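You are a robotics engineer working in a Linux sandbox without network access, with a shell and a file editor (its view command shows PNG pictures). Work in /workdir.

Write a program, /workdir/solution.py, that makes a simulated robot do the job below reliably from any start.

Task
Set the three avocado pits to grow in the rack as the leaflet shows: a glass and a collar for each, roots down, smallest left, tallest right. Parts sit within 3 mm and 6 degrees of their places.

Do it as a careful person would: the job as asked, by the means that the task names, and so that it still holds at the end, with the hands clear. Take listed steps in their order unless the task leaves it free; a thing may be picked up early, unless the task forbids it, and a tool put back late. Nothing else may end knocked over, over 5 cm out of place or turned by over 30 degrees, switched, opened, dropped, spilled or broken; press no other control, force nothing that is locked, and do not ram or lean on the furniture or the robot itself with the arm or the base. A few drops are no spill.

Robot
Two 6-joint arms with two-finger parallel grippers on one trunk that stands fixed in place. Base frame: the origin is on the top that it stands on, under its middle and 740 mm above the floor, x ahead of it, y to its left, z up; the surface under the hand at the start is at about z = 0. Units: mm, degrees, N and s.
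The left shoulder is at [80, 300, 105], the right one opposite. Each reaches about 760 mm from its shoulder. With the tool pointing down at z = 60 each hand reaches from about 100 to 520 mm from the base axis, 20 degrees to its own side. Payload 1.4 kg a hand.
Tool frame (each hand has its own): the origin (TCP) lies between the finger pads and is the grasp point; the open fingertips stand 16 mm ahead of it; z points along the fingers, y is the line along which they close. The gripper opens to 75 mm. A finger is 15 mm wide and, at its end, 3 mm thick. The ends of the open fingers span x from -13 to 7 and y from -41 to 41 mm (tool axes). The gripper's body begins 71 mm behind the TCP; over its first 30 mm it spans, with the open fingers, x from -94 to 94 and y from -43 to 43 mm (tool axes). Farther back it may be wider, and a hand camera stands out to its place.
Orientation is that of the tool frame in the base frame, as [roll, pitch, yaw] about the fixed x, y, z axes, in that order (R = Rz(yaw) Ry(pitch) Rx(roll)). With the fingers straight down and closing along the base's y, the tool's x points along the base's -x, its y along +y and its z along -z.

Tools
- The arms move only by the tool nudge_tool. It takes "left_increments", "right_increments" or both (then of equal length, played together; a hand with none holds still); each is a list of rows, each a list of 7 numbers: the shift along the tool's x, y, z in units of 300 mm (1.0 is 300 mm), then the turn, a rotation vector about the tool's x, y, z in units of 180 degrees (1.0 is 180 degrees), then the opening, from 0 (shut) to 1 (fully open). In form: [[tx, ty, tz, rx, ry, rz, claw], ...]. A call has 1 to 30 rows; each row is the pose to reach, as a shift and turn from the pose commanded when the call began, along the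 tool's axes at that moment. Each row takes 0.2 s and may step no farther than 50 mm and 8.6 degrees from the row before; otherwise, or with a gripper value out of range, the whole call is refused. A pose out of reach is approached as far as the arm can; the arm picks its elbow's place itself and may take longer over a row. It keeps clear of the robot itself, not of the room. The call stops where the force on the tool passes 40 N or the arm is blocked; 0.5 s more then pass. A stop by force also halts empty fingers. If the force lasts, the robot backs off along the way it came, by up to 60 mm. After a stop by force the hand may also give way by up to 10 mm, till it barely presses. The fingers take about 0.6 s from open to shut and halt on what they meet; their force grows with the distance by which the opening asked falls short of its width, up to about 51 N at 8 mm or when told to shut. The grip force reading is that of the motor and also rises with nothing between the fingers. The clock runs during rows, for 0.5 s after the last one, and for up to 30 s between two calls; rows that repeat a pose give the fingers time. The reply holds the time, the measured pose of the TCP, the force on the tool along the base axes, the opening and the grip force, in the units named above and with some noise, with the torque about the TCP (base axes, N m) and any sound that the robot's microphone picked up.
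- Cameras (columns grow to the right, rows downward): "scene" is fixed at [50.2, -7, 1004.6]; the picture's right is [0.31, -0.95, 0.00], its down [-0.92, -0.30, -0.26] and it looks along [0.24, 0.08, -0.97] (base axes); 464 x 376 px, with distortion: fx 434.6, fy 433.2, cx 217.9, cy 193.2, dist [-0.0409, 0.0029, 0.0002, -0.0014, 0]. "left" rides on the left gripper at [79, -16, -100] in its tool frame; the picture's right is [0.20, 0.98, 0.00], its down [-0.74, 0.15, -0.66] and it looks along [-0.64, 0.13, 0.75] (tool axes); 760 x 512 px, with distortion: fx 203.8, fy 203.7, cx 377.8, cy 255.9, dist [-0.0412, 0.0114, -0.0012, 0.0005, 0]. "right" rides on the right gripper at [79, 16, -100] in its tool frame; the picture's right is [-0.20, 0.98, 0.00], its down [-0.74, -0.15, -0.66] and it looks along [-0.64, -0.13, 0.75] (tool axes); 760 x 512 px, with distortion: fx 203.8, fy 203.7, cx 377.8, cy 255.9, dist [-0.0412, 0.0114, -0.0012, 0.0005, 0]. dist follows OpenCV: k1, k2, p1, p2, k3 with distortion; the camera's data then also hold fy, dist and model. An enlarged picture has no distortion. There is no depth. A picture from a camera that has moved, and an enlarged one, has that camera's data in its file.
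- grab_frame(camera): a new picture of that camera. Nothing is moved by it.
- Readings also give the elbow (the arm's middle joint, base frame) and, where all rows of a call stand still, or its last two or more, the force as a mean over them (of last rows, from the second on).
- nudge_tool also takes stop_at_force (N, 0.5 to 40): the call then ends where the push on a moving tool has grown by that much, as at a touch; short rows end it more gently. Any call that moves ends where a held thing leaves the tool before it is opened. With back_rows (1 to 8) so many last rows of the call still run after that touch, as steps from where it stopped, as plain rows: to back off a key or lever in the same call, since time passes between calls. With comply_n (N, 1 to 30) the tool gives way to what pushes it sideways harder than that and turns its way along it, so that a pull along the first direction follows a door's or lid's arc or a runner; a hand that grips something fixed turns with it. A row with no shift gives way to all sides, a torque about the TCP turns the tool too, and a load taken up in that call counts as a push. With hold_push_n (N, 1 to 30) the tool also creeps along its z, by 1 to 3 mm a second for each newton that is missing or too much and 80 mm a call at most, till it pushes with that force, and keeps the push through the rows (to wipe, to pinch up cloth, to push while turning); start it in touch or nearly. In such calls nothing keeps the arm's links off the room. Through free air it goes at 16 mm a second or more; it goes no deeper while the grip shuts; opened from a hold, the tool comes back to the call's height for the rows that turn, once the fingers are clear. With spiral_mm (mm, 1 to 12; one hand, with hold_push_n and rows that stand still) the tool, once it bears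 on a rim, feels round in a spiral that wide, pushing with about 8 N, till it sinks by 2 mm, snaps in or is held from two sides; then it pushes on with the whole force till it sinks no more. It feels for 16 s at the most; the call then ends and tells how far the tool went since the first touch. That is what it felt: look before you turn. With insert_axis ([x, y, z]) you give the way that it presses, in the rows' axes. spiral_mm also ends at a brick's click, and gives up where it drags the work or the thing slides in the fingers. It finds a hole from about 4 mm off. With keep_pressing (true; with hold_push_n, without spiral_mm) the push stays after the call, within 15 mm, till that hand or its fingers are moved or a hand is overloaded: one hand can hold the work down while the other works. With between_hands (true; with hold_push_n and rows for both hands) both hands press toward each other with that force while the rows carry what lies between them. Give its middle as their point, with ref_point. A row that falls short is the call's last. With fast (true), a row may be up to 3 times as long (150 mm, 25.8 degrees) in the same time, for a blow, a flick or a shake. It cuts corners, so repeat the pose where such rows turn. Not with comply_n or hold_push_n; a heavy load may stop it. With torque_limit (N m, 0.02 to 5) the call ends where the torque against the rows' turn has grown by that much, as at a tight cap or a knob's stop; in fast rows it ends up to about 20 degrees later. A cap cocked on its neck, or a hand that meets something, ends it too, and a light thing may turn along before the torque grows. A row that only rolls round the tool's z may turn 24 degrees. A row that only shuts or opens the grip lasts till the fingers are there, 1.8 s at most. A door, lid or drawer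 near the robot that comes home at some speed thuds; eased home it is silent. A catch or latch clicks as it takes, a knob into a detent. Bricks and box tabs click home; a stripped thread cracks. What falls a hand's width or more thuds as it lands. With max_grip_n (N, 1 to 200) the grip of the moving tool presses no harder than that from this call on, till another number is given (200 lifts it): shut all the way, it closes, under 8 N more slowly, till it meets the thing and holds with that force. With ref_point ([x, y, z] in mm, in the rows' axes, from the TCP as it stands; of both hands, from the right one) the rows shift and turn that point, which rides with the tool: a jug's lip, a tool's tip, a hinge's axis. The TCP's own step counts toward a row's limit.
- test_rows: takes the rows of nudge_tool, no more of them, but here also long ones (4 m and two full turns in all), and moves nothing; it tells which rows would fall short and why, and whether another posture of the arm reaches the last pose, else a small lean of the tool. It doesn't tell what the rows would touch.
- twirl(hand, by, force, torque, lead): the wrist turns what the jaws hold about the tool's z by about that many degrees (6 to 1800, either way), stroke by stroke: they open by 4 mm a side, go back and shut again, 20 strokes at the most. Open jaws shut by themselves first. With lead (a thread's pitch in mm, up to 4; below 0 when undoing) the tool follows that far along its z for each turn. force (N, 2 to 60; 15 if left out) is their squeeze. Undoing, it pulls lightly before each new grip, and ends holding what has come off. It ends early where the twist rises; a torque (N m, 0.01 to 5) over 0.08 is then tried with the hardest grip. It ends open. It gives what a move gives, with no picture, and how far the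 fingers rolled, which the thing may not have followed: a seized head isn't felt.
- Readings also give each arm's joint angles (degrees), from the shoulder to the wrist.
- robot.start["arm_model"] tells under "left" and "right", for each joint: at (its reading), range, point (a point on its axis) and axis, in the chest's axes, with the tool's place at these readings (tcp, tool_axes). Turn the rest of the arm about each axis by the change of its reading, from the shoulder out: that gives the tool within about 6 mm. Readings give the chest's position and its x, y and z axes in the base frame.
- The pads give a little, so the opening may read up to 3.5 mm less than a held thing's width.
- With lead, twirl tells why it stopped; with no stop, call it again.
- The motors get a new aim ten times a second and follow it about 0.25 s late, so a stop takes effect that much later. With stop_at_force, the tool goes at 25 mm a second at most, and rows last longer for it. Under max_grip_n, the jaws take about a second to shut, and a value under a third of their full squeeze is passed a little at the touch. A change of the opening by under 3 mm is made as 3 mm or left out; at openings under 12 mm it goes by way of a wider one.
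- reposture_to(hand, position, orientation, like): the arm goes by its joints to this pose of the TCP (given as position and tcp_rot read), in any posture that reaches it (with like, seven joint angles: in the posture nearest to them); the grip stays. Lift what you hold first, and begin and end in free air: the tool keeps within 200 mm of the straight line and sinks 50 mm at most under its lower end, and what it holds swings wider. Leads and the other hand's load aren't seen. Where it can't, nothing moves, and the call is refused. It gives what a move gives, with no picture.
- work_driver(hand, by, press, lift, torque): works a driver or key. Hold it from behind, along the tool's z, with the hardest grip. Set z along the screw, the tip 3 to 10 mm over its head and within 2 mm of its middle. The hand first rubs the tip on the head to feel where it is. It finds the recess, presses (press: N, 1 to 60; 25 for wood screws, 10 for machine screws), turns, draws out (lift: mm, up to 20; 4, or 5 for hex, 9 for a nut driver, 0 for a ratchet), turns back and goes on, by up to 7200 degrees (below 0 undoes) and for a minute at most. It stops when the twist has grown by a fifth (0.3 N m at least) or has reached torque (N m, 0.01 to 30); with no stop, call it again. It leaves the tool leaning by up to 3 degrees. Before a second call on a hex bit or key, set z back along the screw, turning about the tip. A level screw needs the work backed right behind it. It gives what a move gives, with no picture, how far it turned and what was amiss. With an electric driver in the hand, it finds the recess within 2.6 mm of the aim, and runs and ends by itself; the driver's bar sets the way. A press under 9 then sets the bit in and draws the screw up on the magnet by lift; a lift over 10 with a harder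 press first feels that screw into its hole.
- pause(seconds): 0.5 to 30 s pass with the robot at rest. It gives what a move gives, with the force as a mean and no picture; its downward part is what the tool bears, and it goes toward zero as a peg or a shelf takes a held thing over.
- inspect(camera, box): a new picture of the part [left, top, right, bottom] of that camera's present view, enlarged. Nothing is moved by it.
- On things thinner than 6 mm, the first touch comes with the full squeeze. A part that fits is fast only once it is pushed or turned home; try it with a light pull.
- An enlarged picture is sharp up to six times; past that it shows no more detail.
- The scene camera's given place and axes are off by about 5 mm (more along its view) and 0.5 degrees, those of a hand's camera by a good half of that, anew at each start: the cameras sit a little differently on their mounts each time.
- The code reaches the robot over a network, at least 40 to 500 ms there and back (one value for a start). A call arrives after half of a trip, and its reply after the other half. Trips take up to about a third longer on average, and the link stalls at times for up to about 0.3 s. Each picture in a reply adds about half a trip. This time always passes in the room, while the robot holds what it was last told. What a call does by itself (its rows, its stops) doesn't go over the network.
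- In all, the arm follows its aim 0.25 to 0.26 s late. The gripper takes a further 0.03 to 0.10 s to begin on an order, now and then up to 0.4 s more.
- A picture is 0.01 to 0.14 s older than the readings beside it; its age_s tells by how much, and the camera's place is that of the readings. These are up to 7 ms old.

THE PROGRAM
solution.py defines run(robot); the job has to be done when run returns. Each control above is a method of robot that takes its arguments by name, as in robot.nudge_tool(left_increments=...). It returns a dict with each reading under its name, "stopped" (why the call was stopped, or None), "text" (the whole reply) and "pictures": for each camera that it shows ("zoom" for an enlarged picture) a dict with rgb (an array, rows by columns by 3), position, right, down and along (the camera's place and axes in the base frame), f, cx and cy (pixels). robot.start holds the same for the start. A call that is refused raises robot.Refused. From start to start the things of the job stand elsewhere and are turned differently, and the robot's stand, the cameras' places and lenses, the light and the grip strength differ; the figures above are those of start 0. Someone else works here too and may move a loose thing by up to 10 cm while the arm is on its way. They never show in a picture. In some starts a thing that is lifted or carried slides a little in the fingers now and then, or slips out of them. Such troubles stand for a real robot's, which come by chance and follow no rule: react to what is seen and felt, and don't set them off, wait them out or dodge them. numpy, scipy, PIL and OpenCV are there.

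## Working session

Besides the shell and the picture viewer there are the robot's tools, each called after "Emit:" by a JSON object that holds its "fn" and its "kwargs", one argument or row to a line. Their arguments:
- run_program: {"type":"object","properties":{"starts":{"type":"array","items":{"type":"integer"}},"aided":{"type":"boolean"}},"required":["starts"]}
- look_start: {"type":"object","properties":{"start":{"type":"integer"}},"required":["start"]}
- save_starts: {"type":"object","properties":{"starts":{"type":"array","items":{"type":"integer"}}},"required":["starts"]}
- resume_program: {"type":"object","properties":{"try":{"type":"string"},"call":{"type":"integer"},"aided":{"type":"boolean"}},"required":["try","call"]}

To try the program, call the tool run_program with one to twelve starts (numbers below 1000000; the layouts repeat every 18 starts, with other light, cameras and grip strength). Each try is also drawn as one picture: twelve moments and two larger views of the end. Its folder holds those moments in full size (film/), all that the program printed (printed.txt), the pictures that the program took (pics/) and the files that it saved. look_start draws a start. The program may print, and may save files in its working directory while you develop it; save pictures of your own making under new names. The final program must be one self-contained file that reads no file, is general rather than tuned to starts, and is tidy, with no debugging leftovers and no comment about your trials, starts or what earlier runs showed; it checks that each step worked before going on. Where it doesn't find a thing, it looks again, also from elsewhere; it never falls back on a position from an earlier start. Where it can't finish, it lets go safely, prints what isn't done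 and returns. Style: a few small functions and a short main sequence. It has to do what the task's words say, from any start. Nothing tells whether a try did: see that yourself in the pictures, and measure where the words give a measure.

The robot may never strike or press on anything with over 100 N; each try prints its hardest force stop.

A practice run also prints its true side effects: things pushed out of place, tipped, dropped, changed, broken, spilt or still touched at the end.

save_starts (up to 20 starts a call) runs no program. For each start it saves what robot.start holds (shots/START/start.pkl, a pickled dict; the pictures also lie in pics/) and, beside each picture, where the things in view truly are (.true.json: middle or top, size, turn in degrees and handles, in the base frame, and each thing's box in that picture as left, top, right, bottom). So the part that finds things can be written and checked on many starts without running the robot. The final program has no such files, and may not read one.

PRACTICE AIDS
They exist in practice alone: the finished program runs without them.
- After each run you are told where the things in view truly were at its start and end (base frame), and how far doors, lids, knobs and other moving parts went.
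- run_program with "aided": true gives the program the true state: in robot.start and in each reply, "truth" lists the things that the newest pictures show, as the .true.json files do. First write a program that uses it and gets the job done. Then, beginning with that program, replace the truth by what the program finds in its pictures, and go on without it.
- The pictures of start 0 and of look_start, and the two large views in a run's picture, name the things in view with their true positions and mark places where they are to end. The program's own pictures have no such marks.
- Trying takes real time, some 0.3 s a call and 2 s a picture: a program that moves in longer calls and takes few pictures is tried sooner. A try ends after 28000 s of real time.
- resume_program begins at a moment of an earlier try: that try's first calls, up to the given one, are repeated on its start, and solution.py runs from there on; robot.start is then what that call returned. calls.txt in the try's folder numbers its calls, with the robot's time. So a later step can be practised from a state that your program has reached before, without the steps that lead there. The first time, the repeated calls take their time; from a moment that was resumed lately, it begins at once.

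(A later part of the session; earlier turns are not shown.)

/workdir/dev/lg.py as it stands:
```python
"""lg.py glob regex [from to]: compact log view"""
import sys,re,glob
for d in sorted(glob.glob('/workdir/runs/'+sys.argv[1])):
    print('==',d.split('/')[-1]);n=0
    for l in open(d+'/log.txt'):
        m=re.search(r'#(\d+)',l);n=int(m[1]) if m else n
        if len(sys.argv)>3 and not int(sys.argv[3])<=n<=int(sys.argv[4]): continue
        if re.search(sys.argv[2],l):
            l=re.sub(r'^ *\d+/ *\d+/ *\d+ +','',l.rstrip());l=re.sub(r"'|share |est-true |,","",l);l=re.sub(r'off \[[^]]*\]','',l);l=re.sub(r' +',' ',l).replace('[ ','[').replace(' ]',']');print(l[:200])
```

Emit:
{"fn": "run_program", "kwargs": {
  "starts": [17,4,6,7,8,9,10,11],
  "aided": true
}}

```text
start 17: the program ran to its end; ended at 662 s after 520 calls; force stops 0; side effects: none; picture: runs/018_start17/film.png
truly, at the start (base frame, mm): sprouting rack middle [287.0, -28.0, 41.0], turned -86.0 degrees; tall glass middle [398.0, 63.0, 45.0], turned -11.0 degrees; pit collar middle [140.0, 36.0, 12.0], turned -158.0 degrees; tall glass middle [327.0, 206.0, 45.0], turned 164.0 degrees; pit collar middle [163.0, 178.0, 12.0], turned -65.0 degrees; tall glass middle [418.0, 251.0, 45.0], turned -157.0 degrees; pit collar middle [298.0, 286.0, 12.0], turned -102.0 degrees; split avocado pit middle [249.0, -216.0, 17.0], turned -8.0 degrees; budding avocado pit middle [158.0, -217.0, 17.0], turned -8.0 degrees; leafy avocado pit middle [357.0, -270.0, 17.0], turned 41.0 degrees; cup lid middle [382.0, 370.0, 11.0], turned -90.0 degrees; red cup middle [292.0, 374.0, 23.0], turned -90.0 degrees; purple cup middle [382.0, 463.0, 23.0], turned -90.0 degrees; white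 cup middle [292.0, 463.0, 23.0], turned -90.0 degrees; cup lid middle [202.0, 366.0, 11.0], turned -90.0 degrees; yellow cup middle [382.0, 552.0, 23.0], turned -90.0 degrees
truly, at the end (base frame, mm): sprouting rack middle [306.0, 25.0, 41.0], turned -86.0 degrees; tall glass middle [306.0, 25.0, 65.0], turned 1.0 degrees; pit collar middle [311.0, -53.0, 113.0], turned 134.0 degrees; tall glass middle [311.0, -53.0, 65.0], turned 169.0 degrees; pit collar middle [307.0, 26.0, 113.0], turned -111.0 degrees; tall glass middle [300.0, 103.0, 65.0], turned 158.0 degrees; pit collar middle [300.0, 103.0, 113.0], turned -86.0 degrees; split avocado pit middle [300.0, 103.0, 120.0], turned 75.0 degrees; budding avocado pit middle [158.0, -217.0, 17.0], turned -8.0 degrees; leafy avocado pit middle [357.0, -270.0, 17.0], turned 41.0 degrees
Setback: the rack isn't where it was.
Setback: the glass isn't where it was.
Setback: the right arm fell short: right hand out of reach, approached as far as the arm can.
Setback: the right arm fell short: right hand out of reach, approached as far as the arm can.
Setback: something holds the right hand up.
Setback: the right arm fell short: right hand out of reach, approached as far as the arm can.
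Setback: the right arm fell short: right hand out of reach, approached as far as the arm can.
Setback: something holds the right hand up.
Setback: the right arm fell short: right hand out of reach, approached as far as the arm can.
Setback: the right arm fell short: right hand out of reach, approached as far as the arm can.
Not in place: budding pit, leafy pit

start 4: the program ran to its end; ended at 486 s after 454 calls; force stops 0; side effects: none; picture: runs/018_start4/film.png
truly, at the start (base frame, mm): sprouting rack middle [306.0, -38.0, 41.0], turned -3.0 degrees; tall glass middle [350.0, 98.0, 45.0], turned -37.0 degrees; pit collar middle [244.0, 81.0, 12.0], turned -127.0 degrees; tall glass middle [455.0, 86.0, 45.0], turned -85.0 degrees; pit collar middle [144.0, 157.0, 12.0], turned 160.0 degrees; tall glass middle [438.0, 241.0, 45.0], turned -17.0 degrees; pit collar middle [236.0, 210.0, 12.0], turned 50.0 degrees; split avocado pit middle [472.0, -175.0, 17.0], turned 37.0 degrees; budding avocado pit middle [252.0, -279.0, 17.0], turned 29.0 degrees; leafy avocado pit middle [419.0, -338.0, 17.0], turned 63.0 degrees; red cup middle [342.0, 324.0, 23.0], turned -90.0 degrees; cup lid middle [432.0, 320.0, 11.0], turned -90.0 degrees; purple cup middle [432.0, 413.0, 23.0], turned -90.0 degrees; white cup middle [342.0, 413.0, 23.0], turned -90.0 degrees; cup lid middle [252.0, 316.0, 11.0], turned -90.0 degrees; cup lid middle [252.0, 409.0, 11.0], turned -90.0 degrees
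truly, at the end (base frame, mm): sprouting rack middle [306.0, -38.0, 41.0], turned -3.0 degrees; tall glass middle [385.0, -42.0, 65.0], turned -10.0 degrees; tall glass middle [307.0, -38.0, 65.0], turned -96.0 degrees; red cup middle [342.0, 324.0, 23.0], turned -90.0 degrees
All parts are in place.

start 6: the program ran to its end; ended at 558 s after 438 calls; force stops 0; side effects: none; picture: runs/018_start6/film.png
truly, at the start (base frame, mm): sprouting rack middle [370.0, -61.0, 41.0], turned 174.0 degrees; tall glass middle [333.0, 102.0, 45.0], turned 161.0 degrees; pit collar middle [224.0, 155.0, 12.0], turned -42.0 degrees; tall glass middle [457.0, 151.0, 45.0], turned -132.0 degrees; pit collar middle [323.0, 181.0, 12.0], turned -100.0 degrees; tall glass middle [496.0, 293.0, 45.0], turned 92.0 degrees; pit collar middle [420.0, 246.0, 12.0], turned -37.0 degrees; split avocado pit middle [275.0, -231.0, 17.0], turned 16.0 degrees; budding avocado pit middle [184.0, -212.0, 17.0], turned 22.0 degrees; leafy avocado pit middle [452.0, -225.0, 17.0], turned 53.0 degrees; red cup middle [342.0, 424.0, 23.0], turned -90.0 degrees; cup lid middle [432.0, 420.0, 11.0], turned -90.0 degrees; cup lid middle [252.0, 416.0, 11.0], turned -90.0 degrees; purple cup middle [432.0, 513.0, 23.0], turned -90.0 degrees; white cup middle [342.0, 513.0, 23.0], turned -90.0 degrees; cup lid middle [252.0, 509.0, 11.0], turned -90.0 degrees
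truly, at the end (base frame, mm): sprouting rack middle [370.0, -61.0, 41.0], turned 174.0 degrees; tall glass middle [448.0, -68.0, 65.0], turned 159.0 degrees; pit collar middle [292.0, -54.0, 113.0], turned -62.0 degrees; tall glass middle [370.0, -61.0, 65.0], turned -156.0 degrees; pit collar middle [370.0, -61.0, 113.0], turned -152.0 degrees; tall glass middle [293.0, -54.0, 65.0], turned 37.0 degrees; pit collar middle [448.0, -68.0, 113.0], turned -131.0 degrees; split avocado pit middle [448.0, -68.0, 120.0], turned 54.0 degrees; budding avocado pit middle [370.0, -61.0, 123.0], turned 65.0 degrees; leafy avocado pit middle [292.0, -54.0, 141.0], turned 64.0 degrees
All parts are in place.

start 7: the program ran to its end; ended at 620 s after 474 calls; force stops 0; side effects: none; picture: runs/018_start7/film.png
truly, at the start (base frame, mm): sprouting rack middle [312.0, -279.0, 41.0], turned -107.0 degrees; tall glass middle [417.0, -67.0, 45.0], turned -79.0 degrees; pit collar middle [165.0, -136.0, 12.0], turned -85.0 degrees; tall glass middle [534.0, -53.0, 45.0], turned -26.0 degrees; pit collar middle [189.0, 20.0, 12.0], turned 118.0 degrees; tall glass middle [421.0, 15.0, 45.0], turned -72.0 degrees; pit collar middle [265.0, -82.0, 12.0], turned -86.0 degrees; split avocado pit middle [336.0, -503.0, 17.0], turned 5.0 degrees; budding avocado pit middle [169.0, -455.0, 17.0], turned 45.0 degrees; leafy avocado pit middle [396.0, -522.0, 17.0], turned 47.0 degrees; yellow cup middle [432.0, 302.0, 23.0], turned -90.0 degrees; green cup middle [342.0, 302.0, 23.0], turned -90.0 degrees; purple cup middle [432.0, 213.0, 23.0], turned -90.0 degrees; white cup middle [342.0, 213.0, 23.0], turned -90.0 degrees; cup lid middle [462.0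, 410.0, 11.0], turned -90.0 degrees; cup lid middle [252.0, 302.0, 11.0], turned -90.0 degrees
truly, at the end (base frame, mm): sprouting rack middle [312.0, -279.0, 41.0], turned -107.0 degrees; tall glass middle [336.0, -205.0, 65.0], turned -117.0 degrees; pit collar middle [291.0, -354.0, 113.0], turned 178.0 degrees; tall glass middle [313.0, -280.0, 65.0], turned -44.0 degrees; pit collar middle [313.0, -279.0, 113.0], turned 31.0 degrees; tall glass middle [290.0, -354.0, 65.0], turned -152.0 degrees; pit collar middle [335.0, -205.0, 113.0], turned -134.0 degrees; split avocado pit middle [335.0, -205.0, 120.0], turned -8.0 degrees; budding avocado pit middle [314.0, -279.0, 123.0], turned -16.0 degrees; leafy avocado pit middle [291.0, -354.0, 141.0], turned -47.0 degrees
Setback: the right arm fell short: stopped in row 6 (right hand): the held thing left the tool; the commanded pose is now the measured one.
All parts are in place.

start 8: the program ran to its end; ended at 473 s after 171 calls; force stops 0; side effects: none; picture: runs/018_start8/film.png
truly, at the start (base frame, mm): sprouting rack middle [262.0, 7.0, 41.0], turned -177.0 degrees; tall glass middle [447.0, 207.0, 45.0], turned 89.0 degrees; pit collar middle [250.0, 130.0, 12.0], turned -41.0 degrees; tall glass middle [351.0, 167.0, 45.0], turned 83.0 degrees; pit collar middle [232.0, 311.0, 12.0], turned -43.0 degrees; tall glass middle [448.0, 289.0, 45.0], turned 46.0 degrees; pit collar middle [329.0, 270.0, 12.0], turned 108.0 degrees; split avocado pit middle [299.0, -233.0, 17.0], turned 40.0 degrees; budding avocado pit middle [205.0, -235.0, 17.0], turned -13.0 degrees; leafy avocado pit middle [419.0, -255.0, 17.0], turned 28.0 degrees; cup lid middle [432.0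, 420.0, 11.0], turned -90.0 degrees; red cup middle [342.0, 424.0, 23.0], turned -90.0 degrees; cup lid middle [252.0, 416.0, 11.0], turned -90.0 degrees; purple cup middle [432.0, 513.0, 23.0], turned -90.0 degrees; white cup middle [342.0, 513.0, 23.0], turned -90.0 degrees; cup lid middle [252.0, 509.0, 11.0], turned -90.0 degrees
truly, at the end (base frame, mm): sprouting rack middle [262.0, 7.0, 41.0], turned -177.0 degrees; tall glass middle [447.0, 207.0, 45.0], turned 89.0 degrees; pit collar middle [250.0, 130.0, 12.0], turned -41.0 degrees; tall glass middle [351.0, 167.0, 45.0], turned 83.0 degrees; pit collar middle [232.0, 311.0, 12.0], turned -43.0 degrees; tall glass middle [448.0, 289.0, 45.0], turned 46.0 degrees; pit collar middle [329.0, 270.0, 12.0], turned 108.0 degrees; split avocado pit middle [299.0, -233.0, 17.0], turned 40.0 degrees; budding avocado pit middle [205.0, -235.0, 17.0], turned -13.0 degrees; leafy avocado pit middle [419.0, -255.0, 17.0], turned 28.0 degrees
Setback: the rack and its leaflet aren't to be seen.
Setback: the rack and its leaflet aren't to be seen.
Setback: the rack and its leaflet aren't to be seen.
Setback: the rack and its leaflet aren't to be seen.
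Setback: the rack and its leaflet aren't to be seen.
Setback: the rack and its leaflet aren't to be seen.
Setback: the rack and its leaflet aren't to be seen.
Setback: the rack and its leaflet aren't to be seen.
Not in place: glass, glass, glass, collar, collar, collar, split pit, budding pit, leafy pit

start 9: the program ran to its end; ended at 596 s after 458 calls; force stops 0; side effects: none; picture: runs/018_start9/film.png
truly, at the start (base frame, mm): sprouting rack middle [326.0, 14.0, 41.0], turned -80.0 degrees; tall glass middle [397.0, 231.0, 45.0], turned -87.0 degrees; pit collar middle [116.0, 136.0, 12.0], turned 66.0 degrees; tall glass middle [481.0, 94.0, 45.0], turned 119.0 degrees; pit collar middle [228.0, 297.0, 12.0], turned -95.0 degrees; tall glass middle [476.0, 245.0, 45.0], turned 86.0 degrees; pit collar middle [314.0, 246.0, 12.0], turned -57.0 degrees; split avocado pit middle [354.0, -187.0, 17.0], turned 12.0 degrees; budding avocado pit middle [267.0, -197.0, 17.0], turned 2.0 degrees; leafy avocado pit middle [470.0, -242.0, 17.0], turned 64.0 degrees; cup lid middle [432.0, 420.0, 11.0], turned -90.0 degrees; red cup middle [342.0, 424.0, 23.0], turned -90.0 degrees; cup lid middle [252.0, 416.0, 11.0], turned -90.0 degrees; purple cup middle [432.0, 513.0, 23.0], turned -90.0 degrees; white cup middle [342.0, 513.0, 23.0], turned -90.0 degrees; cup lid middle [252.0, 509.0, 11.0], turned -90.0 degrees
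truly, at the end (base frame, mm): sprouting rack middle [326.0, 14.0, 41.0], turned -80.0 degrees; tall glass middle [313.0, 90.0, 65.0], turned -155.0 degrees; pit collar middle [339.0, -63.0, 113.0], turned 137.0 degrees; pit collar middle [313.0, 91.0, 113.0], turned -138.0 degrees; split avocado pit middle [314.0, 91.0, 120.0], turned 69.0 degrees; leafy avocado pit middle [339.0, -63.0, 141.0], turned 54.0 degrees
All parts are in place.

start 10: the program ran to its end; ended at 587 s after 434 calls; force stops 0; side effects: none; picture: runs/018_start10/film.png
truly, at the start (base frame, mm): sprouting rack middle [289.0, 98.0, 41.0], turned -169.0 degrees; tall glass middle [390.0, 235.0, 45.0], turned -58.0 degrees; pit collar middle [232.0, 244.0, 12.0], turned -132.0 degrees; tall glass middle [473.0, 149.0, 45.0], turned -152.0 degrees; pit collar middle [208.0, 331.0, 12.0], turned 93.0 degrees; tall glass middle [472.0, 215.0, 45.0], turned 90.0 degrees; pit collar middle [317.0, 263.0, 12.0], turned -91.0 degrees; split avocado pit middle [214.0, -225.0, 17.0], turned 8.0 degrees; budding avocado pit middle [131.0, -87.0, 17.0], turned -5.0 degrees; leafy avocado pit middle [423.0, -112.0, 17.0], turned 56.0 degrees; red cup middle [342.0, 424.0, 23.0], turned -90.0 degrees; cup lid middle [432.0, 420.0, 11.0], turned -90.0 degrees; cup lid middle [252.0, 416.0, 11.0], turned -90.0 degrees; purple cup middle [432.0, 513.0, 23.0], turned -90.0 degrees; white cup middle [342.0, 513.0, 23.0], turned -90.0 degrees; cup lid middle [252.0, 509.0, 11.0], turned -90.0 degrees
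truly, at the end (base frame, mm): sprouting rack middle [289.0, 98.0, 41.0], turned -169.0 degrees; tall glass middle [366.0, 113.0, 65.0], turned -64.0 degrees; pit collar middle [289.0, 98.0, 113.0], turned -90.0 degrees; pit collar middle [213.0, 82.0, 113.0], turned -6.0 degrees; pit collar middle [366.0, 113.0, 113.0], turned -158.0 degrees; split avocado pit middle [366.0, 113.0, 120.0], turned 82.0 degrees; budding avocado pit middle [289.0, 98.0, 123.0], turned 111.0 degrees; leafy avocado pit middle [213.0, 82.0, 141.0], turned 91.0 degrees
All parts are in place.

start 11: the program ran to its end; ended at 568 s after 509 calls; force stops 0; side effects: none; picture: runs/018_start11/film.png
truly, at the start (base frame, mm): sprouting rack middle [257.0, 57.0, 41.0], turned -159.0 degrees; tall glass middle [303.0, 250.0, 45.0], turned -152.0 degrees; pit collar middle [153.0, 226.0, 12.0], turned 162.0 degrees; tall glass middle [400.0, 194.0, 45.0], turned -89.0 degrees; pit collar middle [219.0, 324.0, 12.0], turned 175.0 degrees; tall glass middle [493.0, 296.0, 45.0], turned 125.0 degrees; pit collar middle [386.0, 308.0, 12.0], turned -15.0 degrees; split avocado pit middle [261.0, -241.0, 17.0], turned 14.0 degrees; budding avocado pit middle [148.0, -199.0, 17.0], turned 43.0 degrees; leafy avocado pit middle [449.0, -109.0, 17.0], turned 39.0 degrees; red cup middle [342.0, 424.0, 23.0], turned -90.0 degrees; cup lid middle [432.0, 420.0, 11.0], turned -90.0 degrees; cup lid middle [252.0, 416.0, 11.0], turned -90.0 degrees; purple cup middle [432.0, 513.0, 23.0], turned -90.0 degrees; white cup middle [342.0, 513.0, 23.0], turned -90.0 degrees; cup lid middle [252.0, 509.0, 11.0], turned -90.0 degrees
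truly, at the end (base frame, mm): sprouting rack middle [257.0, 57.0, 41.0], turned -159.0 degrees; tall glass middle [257.0, 57.0, 65.0], turned 176.0 degrees; pit collar middle [185.0, 28.0, 113.0], turned -173.0 degrees; tall glass middle [185.0, 28.0, 65.0], turned -137.0 degrees; pit collar middle [258.0, 57.0, 113.0], turned 86.0 degrees; tall glass middle [330.0, 86.0, 65.0], turned 73.0 degrees; pit collar middle [330.0, 86.0, 113.0], turned -62.0 degrees; split avocado pit middle [330.0, 86.0, 120.0], turned 92.0 degrees; budding avocado pit middle [258.0, 57.0, 123.0], turned 102.0 degrees; leafy avocado pit middle [185.0, 28.0, 141.0], turned 54.0 degrees
Setback: the left arm fell short: stopped in row 6 (left hand): the held thing left the tool; the commanded pose is now the measured one.
All parts are in place.
```

```bash
cd /workdir && python3 dev/lg.py '018*' 'SETBACK|CRASH|END' | cut -c1-220 | head -120; wc -l src/*.py
```

```text
== 018_start10
END [(tall 0) (pit c 0) (tall 0) (pit c 0) (tall 0) (pit c 0) (split 1) (buddi 1) (leafy 3)]
== 018_start11
SETBACK #190 the left arm fell short: stopped in row 6 (left hand): the held thing left the tool; the commanded pose is now the measured one
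SETBACK #190 the collar isnt in the fingers
END [(tall 0) (pit c 0) (tall 0) (pit c 0) (tall 0) (pit c 0) (split 2) (buddi 1) (leafy 2)]
== 018_start17
SETBACK #48 the rack isnt where it was
SETBACK #158 the glass isnt where it was
SETBACK #414 the right arm fell short: right hand out of reach approached as far as the arm can
SETBACK #417 a pose is out of the right arms reach
SETBACK #427 the right arm fell short: right hand out of reach approached as far as the arm can
SETBACK #430 a pose is out of the right arms reach
SETBACK #443 something holds the right hand up
SETBACK #446 a pose is out of the right arms reach
SETBACK #455 the right arm fell short: right hand out of reach approached as far as the arm can
SETBACK #458 a pose is out of the right arms reach
SETBACK #470 the right arm fell short: right hand out of reach approached as far as the arm can
SETBACK #473 a pose is out of the right arms reach
SETBACK #487 something holds the right hand up
SETBACK #490 a pose is out of the right arms reach
SETBACK #500 the right arm fell short: right hand out of reach approached as far as the arm can
SETBACK #503 a pose is out of the right arms reach
SETBACK #513 the right arm fell short: right hand out of reach approached as far as the arm can
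SETBACK #516 a pose is out of the right arms reach
END [(tall 0) (pit c 0) (tall 0) (pit c 0) (tall 0) (pit c 0) (split 2)]
== 018_start4
END [(tall 0) (pit c 0) (tall 0) (pit c 0) (tall 0) (pit c 0) (split 2) (buddi 1) (leafy 1)]
== 018_start6
END [(tall 0) (pit c 0) (tall 0) (pit c 0) (tall 0) (pit c 0) (split 2) (buddi 1) (leafy 2)]
== 018_start7
SETBACK #94 the right arm fell short: stopped in row 6 (right hand): the held thing left the tool; the commanded pose is now the measured one
SETBACK #94 the glass isnt in the fingers
END [(tall 0) (pit c 0) (tall 0) (pit c 0) (tall 0) (pit c 0) (split 1) (buddi 1) (leafy 0)]
== 018_start8
SETBACK #19 the rack and its leaflet arent to be seen
SETBACK #40 the rack and its leaflet arent to be seen
SETBACK #40 no free path for the left arm
SETBACK #61 the rack and its leaflet arent to be seen
SETBACK #62 no free path for the right arm
SETBACK #82 the rack and its leaflet arent to be seen
SETBACK #83 no free path for the right arm
SETBACK #103 the rack and its leaflet arent to be seen
SETBACK #124 the rack and its leaflet arent to be seen
SETBACK #124 no free path for the left arm
SETBACK #145 the rack and its leaflet arent to be seen
SETBACK #166 the rack and its leaflet arent to be seen
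END []
== 018_start9
END [(tall 0) (pit c 0) (tall 0) (pit c 0) (tall 0) (pit c 0) (split 1) (buddi 2) (leafy 1)]
   30 src/00_head.py
   61 src/10_pose.py
  186 src/20_shape.py
  248 src/30_arm.py
  192 src/40_pic.py
  233 src/50_cell.py
  149 src/60_look.py
  220 src/70_find.py
  322 src/80_job.py
 1641 total
```

```bash
cd /workdir && cat src/00_head.py src/10_pose.py src/20_shape.py src/30_arm.py
```

```text
"""Set three avocado pits to grow in the sprouting rack.

The outlines of known shapes are fitted to the pictures. One Kalman filter takes
these fits and keeps both the places of the things and the errors of the arms
and cameras. Grips and paths are planned on that estimate, and each part is
looked at before it is taken, while it is held and after it is let go.

Units are mm, degrees and N. A pose is a 4 x 4 matrix; most functions also take
a stack of them.
"""
from collections import namedtuple
from contextlib import suppress
from itertools import accumulate, islice, product

import cv2
import numpy as np
from scipy import ndimage
from scipy.spatial.transform import Rotation

X, Y, Z = 0, 1, 2


class Setback(Exception):
    """A step did not work out; the job may go on after a new look."""


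class Blocked(Setback):
    """There is no free way for a move, and nothing has moved."""


# ------------------------------------------------------------------------ poses

def shift(position):
    position = np.asarray(position, float)
    pose = np.tile(np.eye(4), position.shape[:-1] + (1, 1))
    pose[..., :3, 3] = position
    return pose


def slide(axis, distance):
    return shift(np.multiply.outer(distance, np.eye(3)[axis]))


def turn(axis, degrees):
    angle = np.radians(degrees)
    pose = np.tile(np.eye(4), np.shape(angle) + (1, 1))
    i, j = (axis + 1) % 3, (axis + 2) % 3
    pose[..., i, i] = pose[..., j, j] = np.cos(angle)
    pose[..., j, i], pose[..., i, j] = np.sin(angle), -np.sin(angle)
    return pose


def inverse(pose):
    result = np.array(pose)
    result[..., :3, :3] = np.swapaxes(pose[..., :3, :3], -1, -2)
    result[..., :3, 3:] = -result[..., :3, :3] @ pose[..., :3, 3:]
    return result


def moved(pose, points):
    """Points (n x 3) given in the pose's frame, in the frame around it."""
    rotation = np.swapaxes(pose[..., :3, :3], -1, -2)
    return np.asarray(points, float) @ rotation + pose[..., None, :3, 3]


def from_twist(twist):
    """The pose for a shift and a rotation vector."""
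    pose = shift(twist[..., :3])
    pose[..., :3, :3] = Rotation.from_rotvec(twist[..., 3:], degrees=True).as_matrix()
    return pose


def twist_between(start, end):
    """Shift and rotation vector from one pose to another, in the first one's axes."""
    step = inverse(start) @ end
    rotation = Rotation.from_matrix(step[..., :3, :3]).as_rotvec(degrees=True)
    return np.concatenate([step[..., :3, 3], rotation], -1)


def length(vectors):
    return np.sqrt(np.einsum("...i,...i", vectors, vectors))


def unit(vectors):
    return vectors / (length(vectors)[..., None] + 1e-9)


def tilt(pose):
    return np.degrees(np.arccos(np.clip(pose[..., Z, Z], -1, 1)))


# ----------------------------------------------------------------------- shapes

# A colour is (red - green, green - blue) over the brightness, how far a pixel of
# it may stray from that, and the least step that its outline shows.
WOOD = (0.115, 0.11, 0.145, 0.02)
CLAY = (0.19, 0.078, 0.165, 0.02)
SEED = (0.15, 0.115, 0.15, 0.015)
ROOT = (0.035, 0.075, 0.07, 0.015)
STEM = (0.06, 0.14, 0.11, 0.02)
PRINT = (0.07, 0.07, 0.1, 0.02)
GLASS = (-0.05, 0.03, 9.0, 0.003)

# Short pieces of edge: where they are, how they run, the normals of the two
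# faces that meet there, the colour inside, and whether the edge also shows
# where it is no outline.
Edges = namedtuple("Edges", "points tangents normals colours creases")
# distance: signed distance function. balls: spheres (x, y, z, r) that fill it.
# rests: the poses in which it can stand or lie on the table.
Shape = namedtuple("Shape", "distance edges balls colour rests")


def joined(parts):
    return Edges(*(np.concatenate(column) for column in zip(*parts)))


def edge_pieces(points, tangents, first, second, colour, crease=False):
    points, tangents, first, second = np.broadcast_arrays(points, tangents, first, second)
    count = len(points)
    return Edges(points, tangents, np.stack([first, second], 1),
                 np.tile(colour, (count, 1)), np.full(count, crease))


def straight_edge(start, end, first, second):
    run = np.subtract(end, start, dtype=float)
    points = np.linspace(start, end, int(length(run) / 5) + 2)[1:-1]
    return edge_pieces(points, unit(run), first, second, WOOD)


def around(radius, height, offset=0.0):
    angles = np.radians(np.arange(0, 360, 7.5) + offset)
    return np.c_[radius * np.cos(angles), radius * np.sin(angles), np.full(48, height)]


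def round_edge(corner, first, second, colour, crease=False, centre=(0, 0, 0)):
    """A circle; the corner and the two normals are given as (radial, axial)."""
    edges = edge_pieces(around(*corner) + centre, around(1, 0, 90), around(*first),
                        around(*second), colour, crease)
    return Edges(*(column[::int(6 / corner[0]) + 1] for column in edges))


def turned_edges(profile, colour, creases=(), pitch=2.5):
    """Edges of a body of revolution, from its (radius, height) line going up."""
    profile = np.array(profile, float)
    runs = np.diff(profile, axis=0)
    normals = unit(runs)[:, ::-1] * (1, -1)
    parts = [round_edge(profile[i], normals[i - 1], normals[i], colour, i in creases)
             for i in range(1, len(runs))]
    for start, run, normal in zip(profile, runs, normals):
        count = int(length(run) / pitch) + 1
        for part in (np.arange(count) + 0.5) / count:
            parts.append(edge_pieces(
                around(*(start + part * run), 3.75), around(*unit(run), 3.75),
                around(*normal), around(*normal, 7.5), colour))
    return joined(parts)


def turned_distance(profile):
    """Signed distance to a body of revolution, tabulated near its section."""
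    low, high, fine = np.array([-40, -100]), np.array([40, 110]), 4
    section = np.vstack([profile, np.array(profile)[::-1] * (-1, 1)])
    mask = np.zeros((fine * (high - low) + 1)[::-1], np.uint8)
    cv2.fillPoly(mask, [np.rint((section - low) * fine).astype(np.int32)], 1)
    table = (ndimage.distance_transform_edt(1 - mask)
             - ndimage.distance_transform_edt(mask)) / fine

    def distance(points):
        place = np.stack([length(points[..., :2]), points[..., Z]], -1)
        near = np.clip(place, low, high)
        cell = np.rint((near - low) * fine).astype(int)
        return table[cell[..., 1], cell[..., 0]] + length(place - near)
    return distance


def box_distance(points, centre, half):
    beyond = np.abs(points - centre) - half
    return length(np.maximum(beyond, 0)) + np.minimum(beyond.max(-1), 0)


def ball_distance(points, centres, radii):
    squares = (length(points)[..., None] ** 2 + length(centres)[..., None, :] ** 2
               - 2 * points @ np.swapaxes(centres, -1, -2))
    return (np.sqrt(np.abs(squares)) - radii).min(-1)


def ball_row(start, end, radius, count):
    return np.c_[np.linspace(start, end, count), np.full(count, radius)]


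def ball_ring(radius, height, size):
    return np.c_[around(radius - size, height)[::6], np.full(8, size)]


def lying(height):
    return slide(Z, height) @ turn(Z, np.arange(0, 360, 15)) @ turn(Y, 90)


HOLE_PITCH, HOLE_RADIUS, RACK_FLOOR, RACK_TOP, COLLAR_TOP = 78, 20.6, 20, 82, 24


def rack_distance(points):
    folded = np.concatenate([np.abs(points[..., :2]), points[..., 2:]], -1)
    off_hole = np.minimum(folded[..., X], np.abs(folded[..., X] - HOLE_PITCH))
    top = np.maximum(box_distance(folded, (0, 0, 77), (130, 32, 5)),
                     HOLE_RADIUS - np.hypot(off_hole, folded[..., Y]))
    base = box_distance(folded, (0, 0, 11), (130, 45, 9))
    post = box_distance(folded, (123, 0, 46), (7, 32, 26))
    return np.minimum(top, np.minimum(base, post))


def rack_shape():
    """The origin is under the middle; the labelled front looks along -y."""
    parts = []
    for (width, z, up), side in product(
            [(31.9, 81.8, 1), (31.9, 72.3, -1), (44.8, 19.5, 1), (44.8, 2.5, -1)], (-1, 1)):
        x, y = 129.75 * side, width * side
        parts.append(straight_edge((-x, y, z), (x, y, z), (0, 0, up), (0, side, 0)))
        parts.append(straight_edge((x, -y, z), (x, y, z), (0, 0, up), (side, 0, 0)))
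    for end, side in product((-1, 1), repeat=2):
        x, y = 129.75 * end, 31.8 * side
        parts.append(straight_edge((x, y, 20), (x, y, 82), (end, 0, 0), (0, side, 0)))
    for x, (z, up) in product((-HOLE_PITCH, 0, HOLE_PITCH), [(82, 1), (72.3, -1)]):
        parts.append(round_edge((HOLE_RADIUS, z), (0, up), (-1, 0), WOOD, up > 0, (x, 0, 0)))
    return Shape(rack_distance, joined(parts), None, WOOD, turn(Z, np.arange(0, 180, 6)))


def glass_shape():
    """The origin is in the middle of the foot."""
    profile = [(0, 0), (18.8, 0), (20, 1.2), (20, 90), (0, 90)]
    edges = [turned_edges(profile, GLASS), turned_edges([(0, 5.7), (17.2, 5.7), (17.2, 80)], GLASS)]
    balls = [ball_row((0, 0, 20), (0, 0, 70), 20, 4), ball_ring(20, 4, 4), ball_ring(20, 86, 4)]
    return Shape(turned_distance(profile), joined(edges), np.vstack(balls), GLASS,
                 [np.eye(4), *lying(20)])


def collar_shape():
    """The origin is in the middle of the foot."""
    profile = [(7, 4), (7, 0), (15.3, 0), (16.3, 10), (26, 10), (27, 11), (27, 23), (26, 24),
               (23, 24), (7, 8), (7, 4)]
    balls = [ball_ring(27.5, 17, 8), ball_ring(17, 8, 8)]
    return Shape(turned_distance(profile), turned_edges(profile, CLAY, creases=[8]),
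                 np.vstack(balls), CLAY, [np.eye(4), slide(Z, 24) @ turn(Y, 180)])


def pit_shape(root_end, stem_end, leafy=False):
    """The origin is the centre of the seed's round end; the stem points along z."""
    seed = [(2.3, -18.2), (6, -17.3), (12.3, -13.8), (16.8, -7.5), (18.4, -0.5), (17.3, 7.8),
            (14, 15.5), (8.8, 22), (2, 25.5)]
    root = [(0, root_end), (1.3, root_end), seed[0]]
    stem = [seed[-1], (1.7, stem_end), (0, stem_end)]
    crown = [(11, stem_end + 14), (12, stem_end + 28), (0, stem_end + 28)]
    edges = [turned_edges(seed, SEED), turned_edges(root, ROOT, pitch=4)]
    balls = [[(0, 0, 0, 18), (0, 0, 11, 14)], ball_row((0, 0, root_end + 2), (0, 0, -25), 2, 6)]
    if stem_end > 30:
        edges.append(turned_edges(stem[:2] if leafy else stem, STEM))
        balls.append(ball_row((0, 0, 31), (0, 0, stem_end - 2), 2, 5))
    if leafy:
        balls.append([(0, 0, stem_end + 18, 13)])
    profile = root + seed + (stem[:2] + crown if leafy else stem)
    return Shape(turned_distance(profile), joined(edges), np.vstack(balls), SEED, lying(17.7))


def leaflet_shape():
    """A slanted board on a prop; the origin is in the middle of its lower edge."""
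    slant = turn(X, -30)

    def distance(points):
        return box_distance(moved(inverse(slant), points), (0, 200, 153), (210, 200, 153))
    middles = zip([-150, -50, 50, 150] * 2, [197, 187, 184, 180, 44, 36, 56, 66])
    drawings = []
    for (x, z), angle in product(middles, np.radians(np.arange(0, 360, 15))):
        outward = np.array([np.cos(angle), 0, np.sin(angle)])
        point, normal = moved(slant, [outward * (44, 0, 17) + (x, 0, z), outward])
        drawings.append(edge_pieces([point], normal, normal, normal, PRINT))
    return Shape(distance, joined(drawings), None, PRINT, turn(Z, np.arange(-130, -50, 3)))


# ------------------------------------------------------------------ the estimate

class Estimate:
    """A Kalman filter on small errors, to which arms and things add blocks."""

    def __init__(self):
        self.errors, self.covariance = np.zeros(0), np.zeros((0, 0))

    def add(self, spread):
        block = np.arange(len(spread)) + len(self.errors)
        self.errors = np.pad(self.errors, (0, len(spread)))
        self.covariance = np.pad(self.covariance, (0, len(spread)))
        self.reset(block, spread)
        return block

    def reset(self, block, spread, kept=0.0):
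        """Forget these errors, or all but the kept share of them."""
        self.errors[block] *= kept
        self.covariance[block] *= kept
        self.covariance[:, block] *= kept
        self.loosen(block, np.sqrt(1 - kept ** 2) * np.array(spread))

    def loosen(self, block, spread):
        self.covariance[block, block] += np.square(spread)

    def jacobian(self, pose_function, block):
        """How the pose that the function gives depends on these errors."""
        here, probes = pose_function(), []
        for index in block:
            self.errors[index] += 0.01
            probes.append(pose_function())
            self.errors[index] -= 0.01
        result = np.zeros((6, len(self.errors)))
        result[:, block] = twist_between(here, np.array(probes)).T / 0.01
        return result

    def spread_of(self, jacobian):
        return jacobian @ self.covariance @ jacobian.T

    def surprise(self, jacobian, offset, noise):
        return offset @ np.linalg.solve(self.spread_of(jacobian) + noise, offset)

    def update(self, pose_function, block, measured, noise):
        """Take in a measurement of the pose that the function gives."""
        before = self.errors
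        for _ in range(2):
            jacobian = self.jacobian(pose_function, block)
            offset = twist_between(pose_function(), measured) + jacobian @ (self.errors - before)
            linked = jacobian @ self.covariance
            gain = np.linalg.solve(self.spread_of(jacobian) + noise, linked).T
            self.errors = before + gain @ offset
        self.covariance -= gain @ linked
        self.covariance = (self.covariance + self.covariance.T) / 2


def spread(distance, angle):
    return np.repeat([distance, angle], 3).astype(float)


def level_spread(distance, angle):
    """The spread of a pose that is free only along the table."""
    return np.array([distance, distance, 0, 0, 0, angle], float)


class Thing:
    """Something rigid that stands in the room, or rides on an arm or a thing."""

    def __init__(self, estimate, name, shape=None):
        self.estimate, self.name, self.shape = estimate, name, shape
        self.block = estimate.add(spread(0, 0))
        self.local = self.carrier = self.last_seen = None
        self.freedom = spread(0, 0)

    @property
    def known(self):
        return self.local is not None and getattr(self.carrier, "known", True)

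    def put(self, pose, freedom, carrier=None):
        """Start afresh from this pose; freedom is how far off it may be."""
        self.local = inverse(carrier.pose()) @ pose if carrier else pose
        self.carrier, self.freedom = carrier, freedom
        self.estimate.reset(self.block, freedom)

    def forget(self):
        self.last_seen = self.pose()[:3, 3] * (1, 1, 0)
        self.local = self.carrier = None

    def pose(self):
        origin = shift(self.local[:3, 3])
        error = from_twist(self.estimate.errors[self.block])
        local = origin @ error @ inverse(origin) @ self.local
        return self.carrier.pose() @ local if self.carrier else local

    def blocks(self):
        return np.r_[self.block, self.carrier.blocks()] if self.carrier else self.block

    def distance(self, points):
        return self.shape.distance(moved(inverse(self.pose()), points))


# --------------------------------------------------------------------- the arms

JOINT_LOW = np.array([-100, -88, 30, -88, 8, -118])
JOINT_HIGH = np.array([120, 118, 172, 88, 172, 118])
UPPER_ARM, FOREARM, WRIST = 264, (-60, 0, 245), 74
WRIST_TO_TOOL = np.array([44, 0, 166.3])
FINGERTIP, FULL_GAP = (7, 0, 16), 75


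def link_poses(side, joints):
    """Poses of the six links of an ideal arm on its base; the last is the tool."""
    q = np.moveaxis(joints, -1, 0)
    return list(accumulate([
        turn(Z, -side * q[0]),
        slide(X, 20) @ turn(Y, q[1]),
        slide(Z, UPPER_ARM) @ turn(Y, q[2]),
        shift(FOREARM) @ turn(Y, q[3]),
        slide(Z, WRIST) @ turn(X, side * (90 - q[4])),
        turn(Z, -side * q[5]) @ shift(WRIST_TO_TOOL)], np.matmul))


def joints_for(side, tool):
    """Joint angles of an ideal arm for a tool pose on its base; nan out of reach."""
    x, y, z = np.moveaxis(moved(tool, [-WRIST_TO_TOOL])[..., 0, :], -1, 0)
    swing = np.arctan2(y, x)
    axes = turn(Z, -np.degrees(swing)) @ tool
    pitch = np.arctan2(axes[..., X, Z], axes[..., Z, Z]) % (2 * np.pi)
    yaw = np.arcsin(np.clip(axes[..., Y, Z], -1, 1))
    roll = np.arctan2(axes[..., Y, X], axes[..., Y, Y])
    out, up = np.hypot(x, y) - 20 - WRIST * np.sin(pitch), z - WRIST * np.cos(pitch)
    forearm = length(np.array(FOREARM))
    cosine = (out ** 2 + up ** 2 - UPPER_ARM ** 2 - forearm ** 2) / (2 * UPPER_ARM * forearm)
    bend = np.arccos(np.where(np.abs(cosine) < 1, cosine, np.nan))
    shoulder = np.arctan2(out, up) - np.arctan2(forearm * np.sin(bend),
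                                                UPPER_ARM + forearm * np.cos(bend))
    elbow = bend - np.arctan2(FOREARM[X], FOREARM[Z])
    return np.degrees(np.stack([-side * swing, shoulder, elbow, pitch - shoulder - elbow,
                                np.pi / 2 + side * yaw, -side * roll], -1))


def gravity_torques(joints):
    """Roughly what the arm's own weight asks of each joint, in N m."""
    q = np.radians(np.moveaxis(joints, -1, 0))
    pitch = q[1] + q[2] + q[3]
    wrist = (1 + 0.5 * np.sin(q[4])) * np.sin(pitch) - 0.2 * np.cos(pitch)
    elbow = wrist + 5 * np.sin(q[1] + q[2] - 0.24)
    return np.stack([0 * wrist, elbow + 8 * np.sin(q[1]), elbow, wrist,
                     -0.5 * np.cos(pitch) * np.cos(q[4]), 0 * wrist], -1)


def joint_margin(joints):
    """Degrees to a joint limit, or till the wrist is over the shoulder; negative beyond."""
    margin = np.minimum(joints - JOINT_LOW, JOINT_HIGH - joints).min(-1)
    wrist_ahead = link_poses(0, joints)[4][..., X, 3]
    return np.nan_to_num(np.minimum(margin, (wrist_ahead - 50) / 3), nan=-99)


def hand_balls(side, gap):
    """Spheres that fill the fingers, the gripper and its camera, in the tool frame."""
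    sections = [(14.5, -6, 1.6, 3), (9, -9, 2.2, 3), (2, -14, 3.2, 3), (-7, -20, 4.5, 3),
                (-18, -30, 6.5, 3), (-32, -50, 8.5, 4), (-52, -96, 11, 5)]
    balls = [ball_row((7.5 - size, sign * (gap / 2 + size), z),
                      (back + size, sign * (gap / 2 + size), z), size, count)
             for (z, back, size, count), sign in product(sections, (-1, 1))]
    balls += [ball_row((x, -34, -68), (x, 34, -68), 12, 4) for x in (-4, -44, -84)]
    balls += [ball_row((-44, 0, -100), (-44, 0, -168), 31, 3),
              ball_row((0, -3 * side, -117), (54, -12 * side, -109), 6, 5),
              [(-82, 0, -92, 19), (81, -16 * side, -103, 19)]]
    return np.vstack(balls)


LINK_BALLS = [
    ball_row((0, 0, -60), (10, 0, 0), 48, 2),
    ball_row((0, 0, 70), (0, 0, 210), 38, 4),
    np.vstack([[(-15, 0, 5, 58)], ball_row((-60, 0, 60), (-60, 0, 245), 34, 6)]),
    ball_row((-62, 0, 15), (-62, 0, 72), 36, 2),
    np.zeros((0, 4))]


class Arm:
    """One arm: its readings, and the errors found in them."""

    PLAY = spread(0.45, 0.15)

    def __init__(self, estimate, name, start):
        self.estimate, self.name = estimate, name
        self.side = 1 if name == "left" else -1
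        self.foot = shift(np.add(start["chest position"], (60, 300 * self.side, 0)))
        self.foot_errors = estimate.add(spread(3, 0.6))
        self.offsets = estimate.add([1, 1, 1, 2, 1.5, 2])
        self.sag = estimate.add([0, 0.08, 0.1, 0.5, 0.5, 0])
        self.gains = estimate.add([0.003] * 6)
        self.play = estimate.add(self.PLAY)
        self.held, self.gap = None, FULL_GAP
        self.joints = np.zeros(6)
        self.read(start)
        self.camera = Camera(estimate, name, start, self)

    def read(self, reply):
        reading = shift(reply[self.name + "_position"])
        angles = reply[self.name + "_tcp_rot"]
        reading[:3, :3] = Rotation.from_euler("xyz", angles, degrees=True).as_matrix()
        joints = joints_for(self.side, inverse(self.foot) @ reading)
        kept = np.exp(-length(joints - self.joints) / 40)
        self.estimate.reset(self.play, self.PLAY, kept)
        if self.held:
            self.estimate.loosen(self.held.block, np.sqrt(1 - kept) * spread(0.5, 1.5))
        self.reading, self.joints = reading, joints
        self.felt_gap = reply[self.name + "_finger_gap"]
        self.force = np.array(reply[self.name + "_contact_force"])

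    def reading_at(self, joints):
        return self.foot @ link_poses(self.side, joints)[-1]

    def joint_errors(self, joints):
        errors = self.estimate.errors
        return (errors[self.offsets] + errors[self.sag] * gravity_torques(joints)
                + errors[self.gains] * joints)

    def true_foot(self):
        return self.foot @ from_twist(self.estimate.errors[self.foot_errors])

    def links(self, joints):
        """Where the links truly are at these joint readings."""
        foot = self.true_foot()
        poses = [foot @ link for link in link_poses(self.side, joints + self.joint_errors(joints))]
        poses[-1] = poses[-1] @ from_twist(self.estimate.errors[self.play])
        return poses

    def solve(self, tool):
        """The joint readings at which the tool truly has this pose."""
        play = from_twist(self.estimate.errors[self.play])
        ideal = joints_for(self.side, inverse(self.true_foot()) @ tool @ inverse(play))
        return ideal - self.joint_errors(ideal - self.joint_errors(ideal))

    def pose(self):
        return self.links(self.joints)[-1]

    def blocks(self):
        return np.r_[self.foot_errors, self.offsets, self.sag, self.gains, self.play]

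    def balls(self, joints, gap):
        """Centres and radii of the spheres that fill the arm in the room."""
        groups = LINK_BALLS + [hand_balls(self.side, gap)]
        centres = [moved(link, group[:, :3]) for link, group in zip(self.links(joints), groups)]
        return np.concatenate(centres, -2), np.vstack(groups)[:, 3]
```

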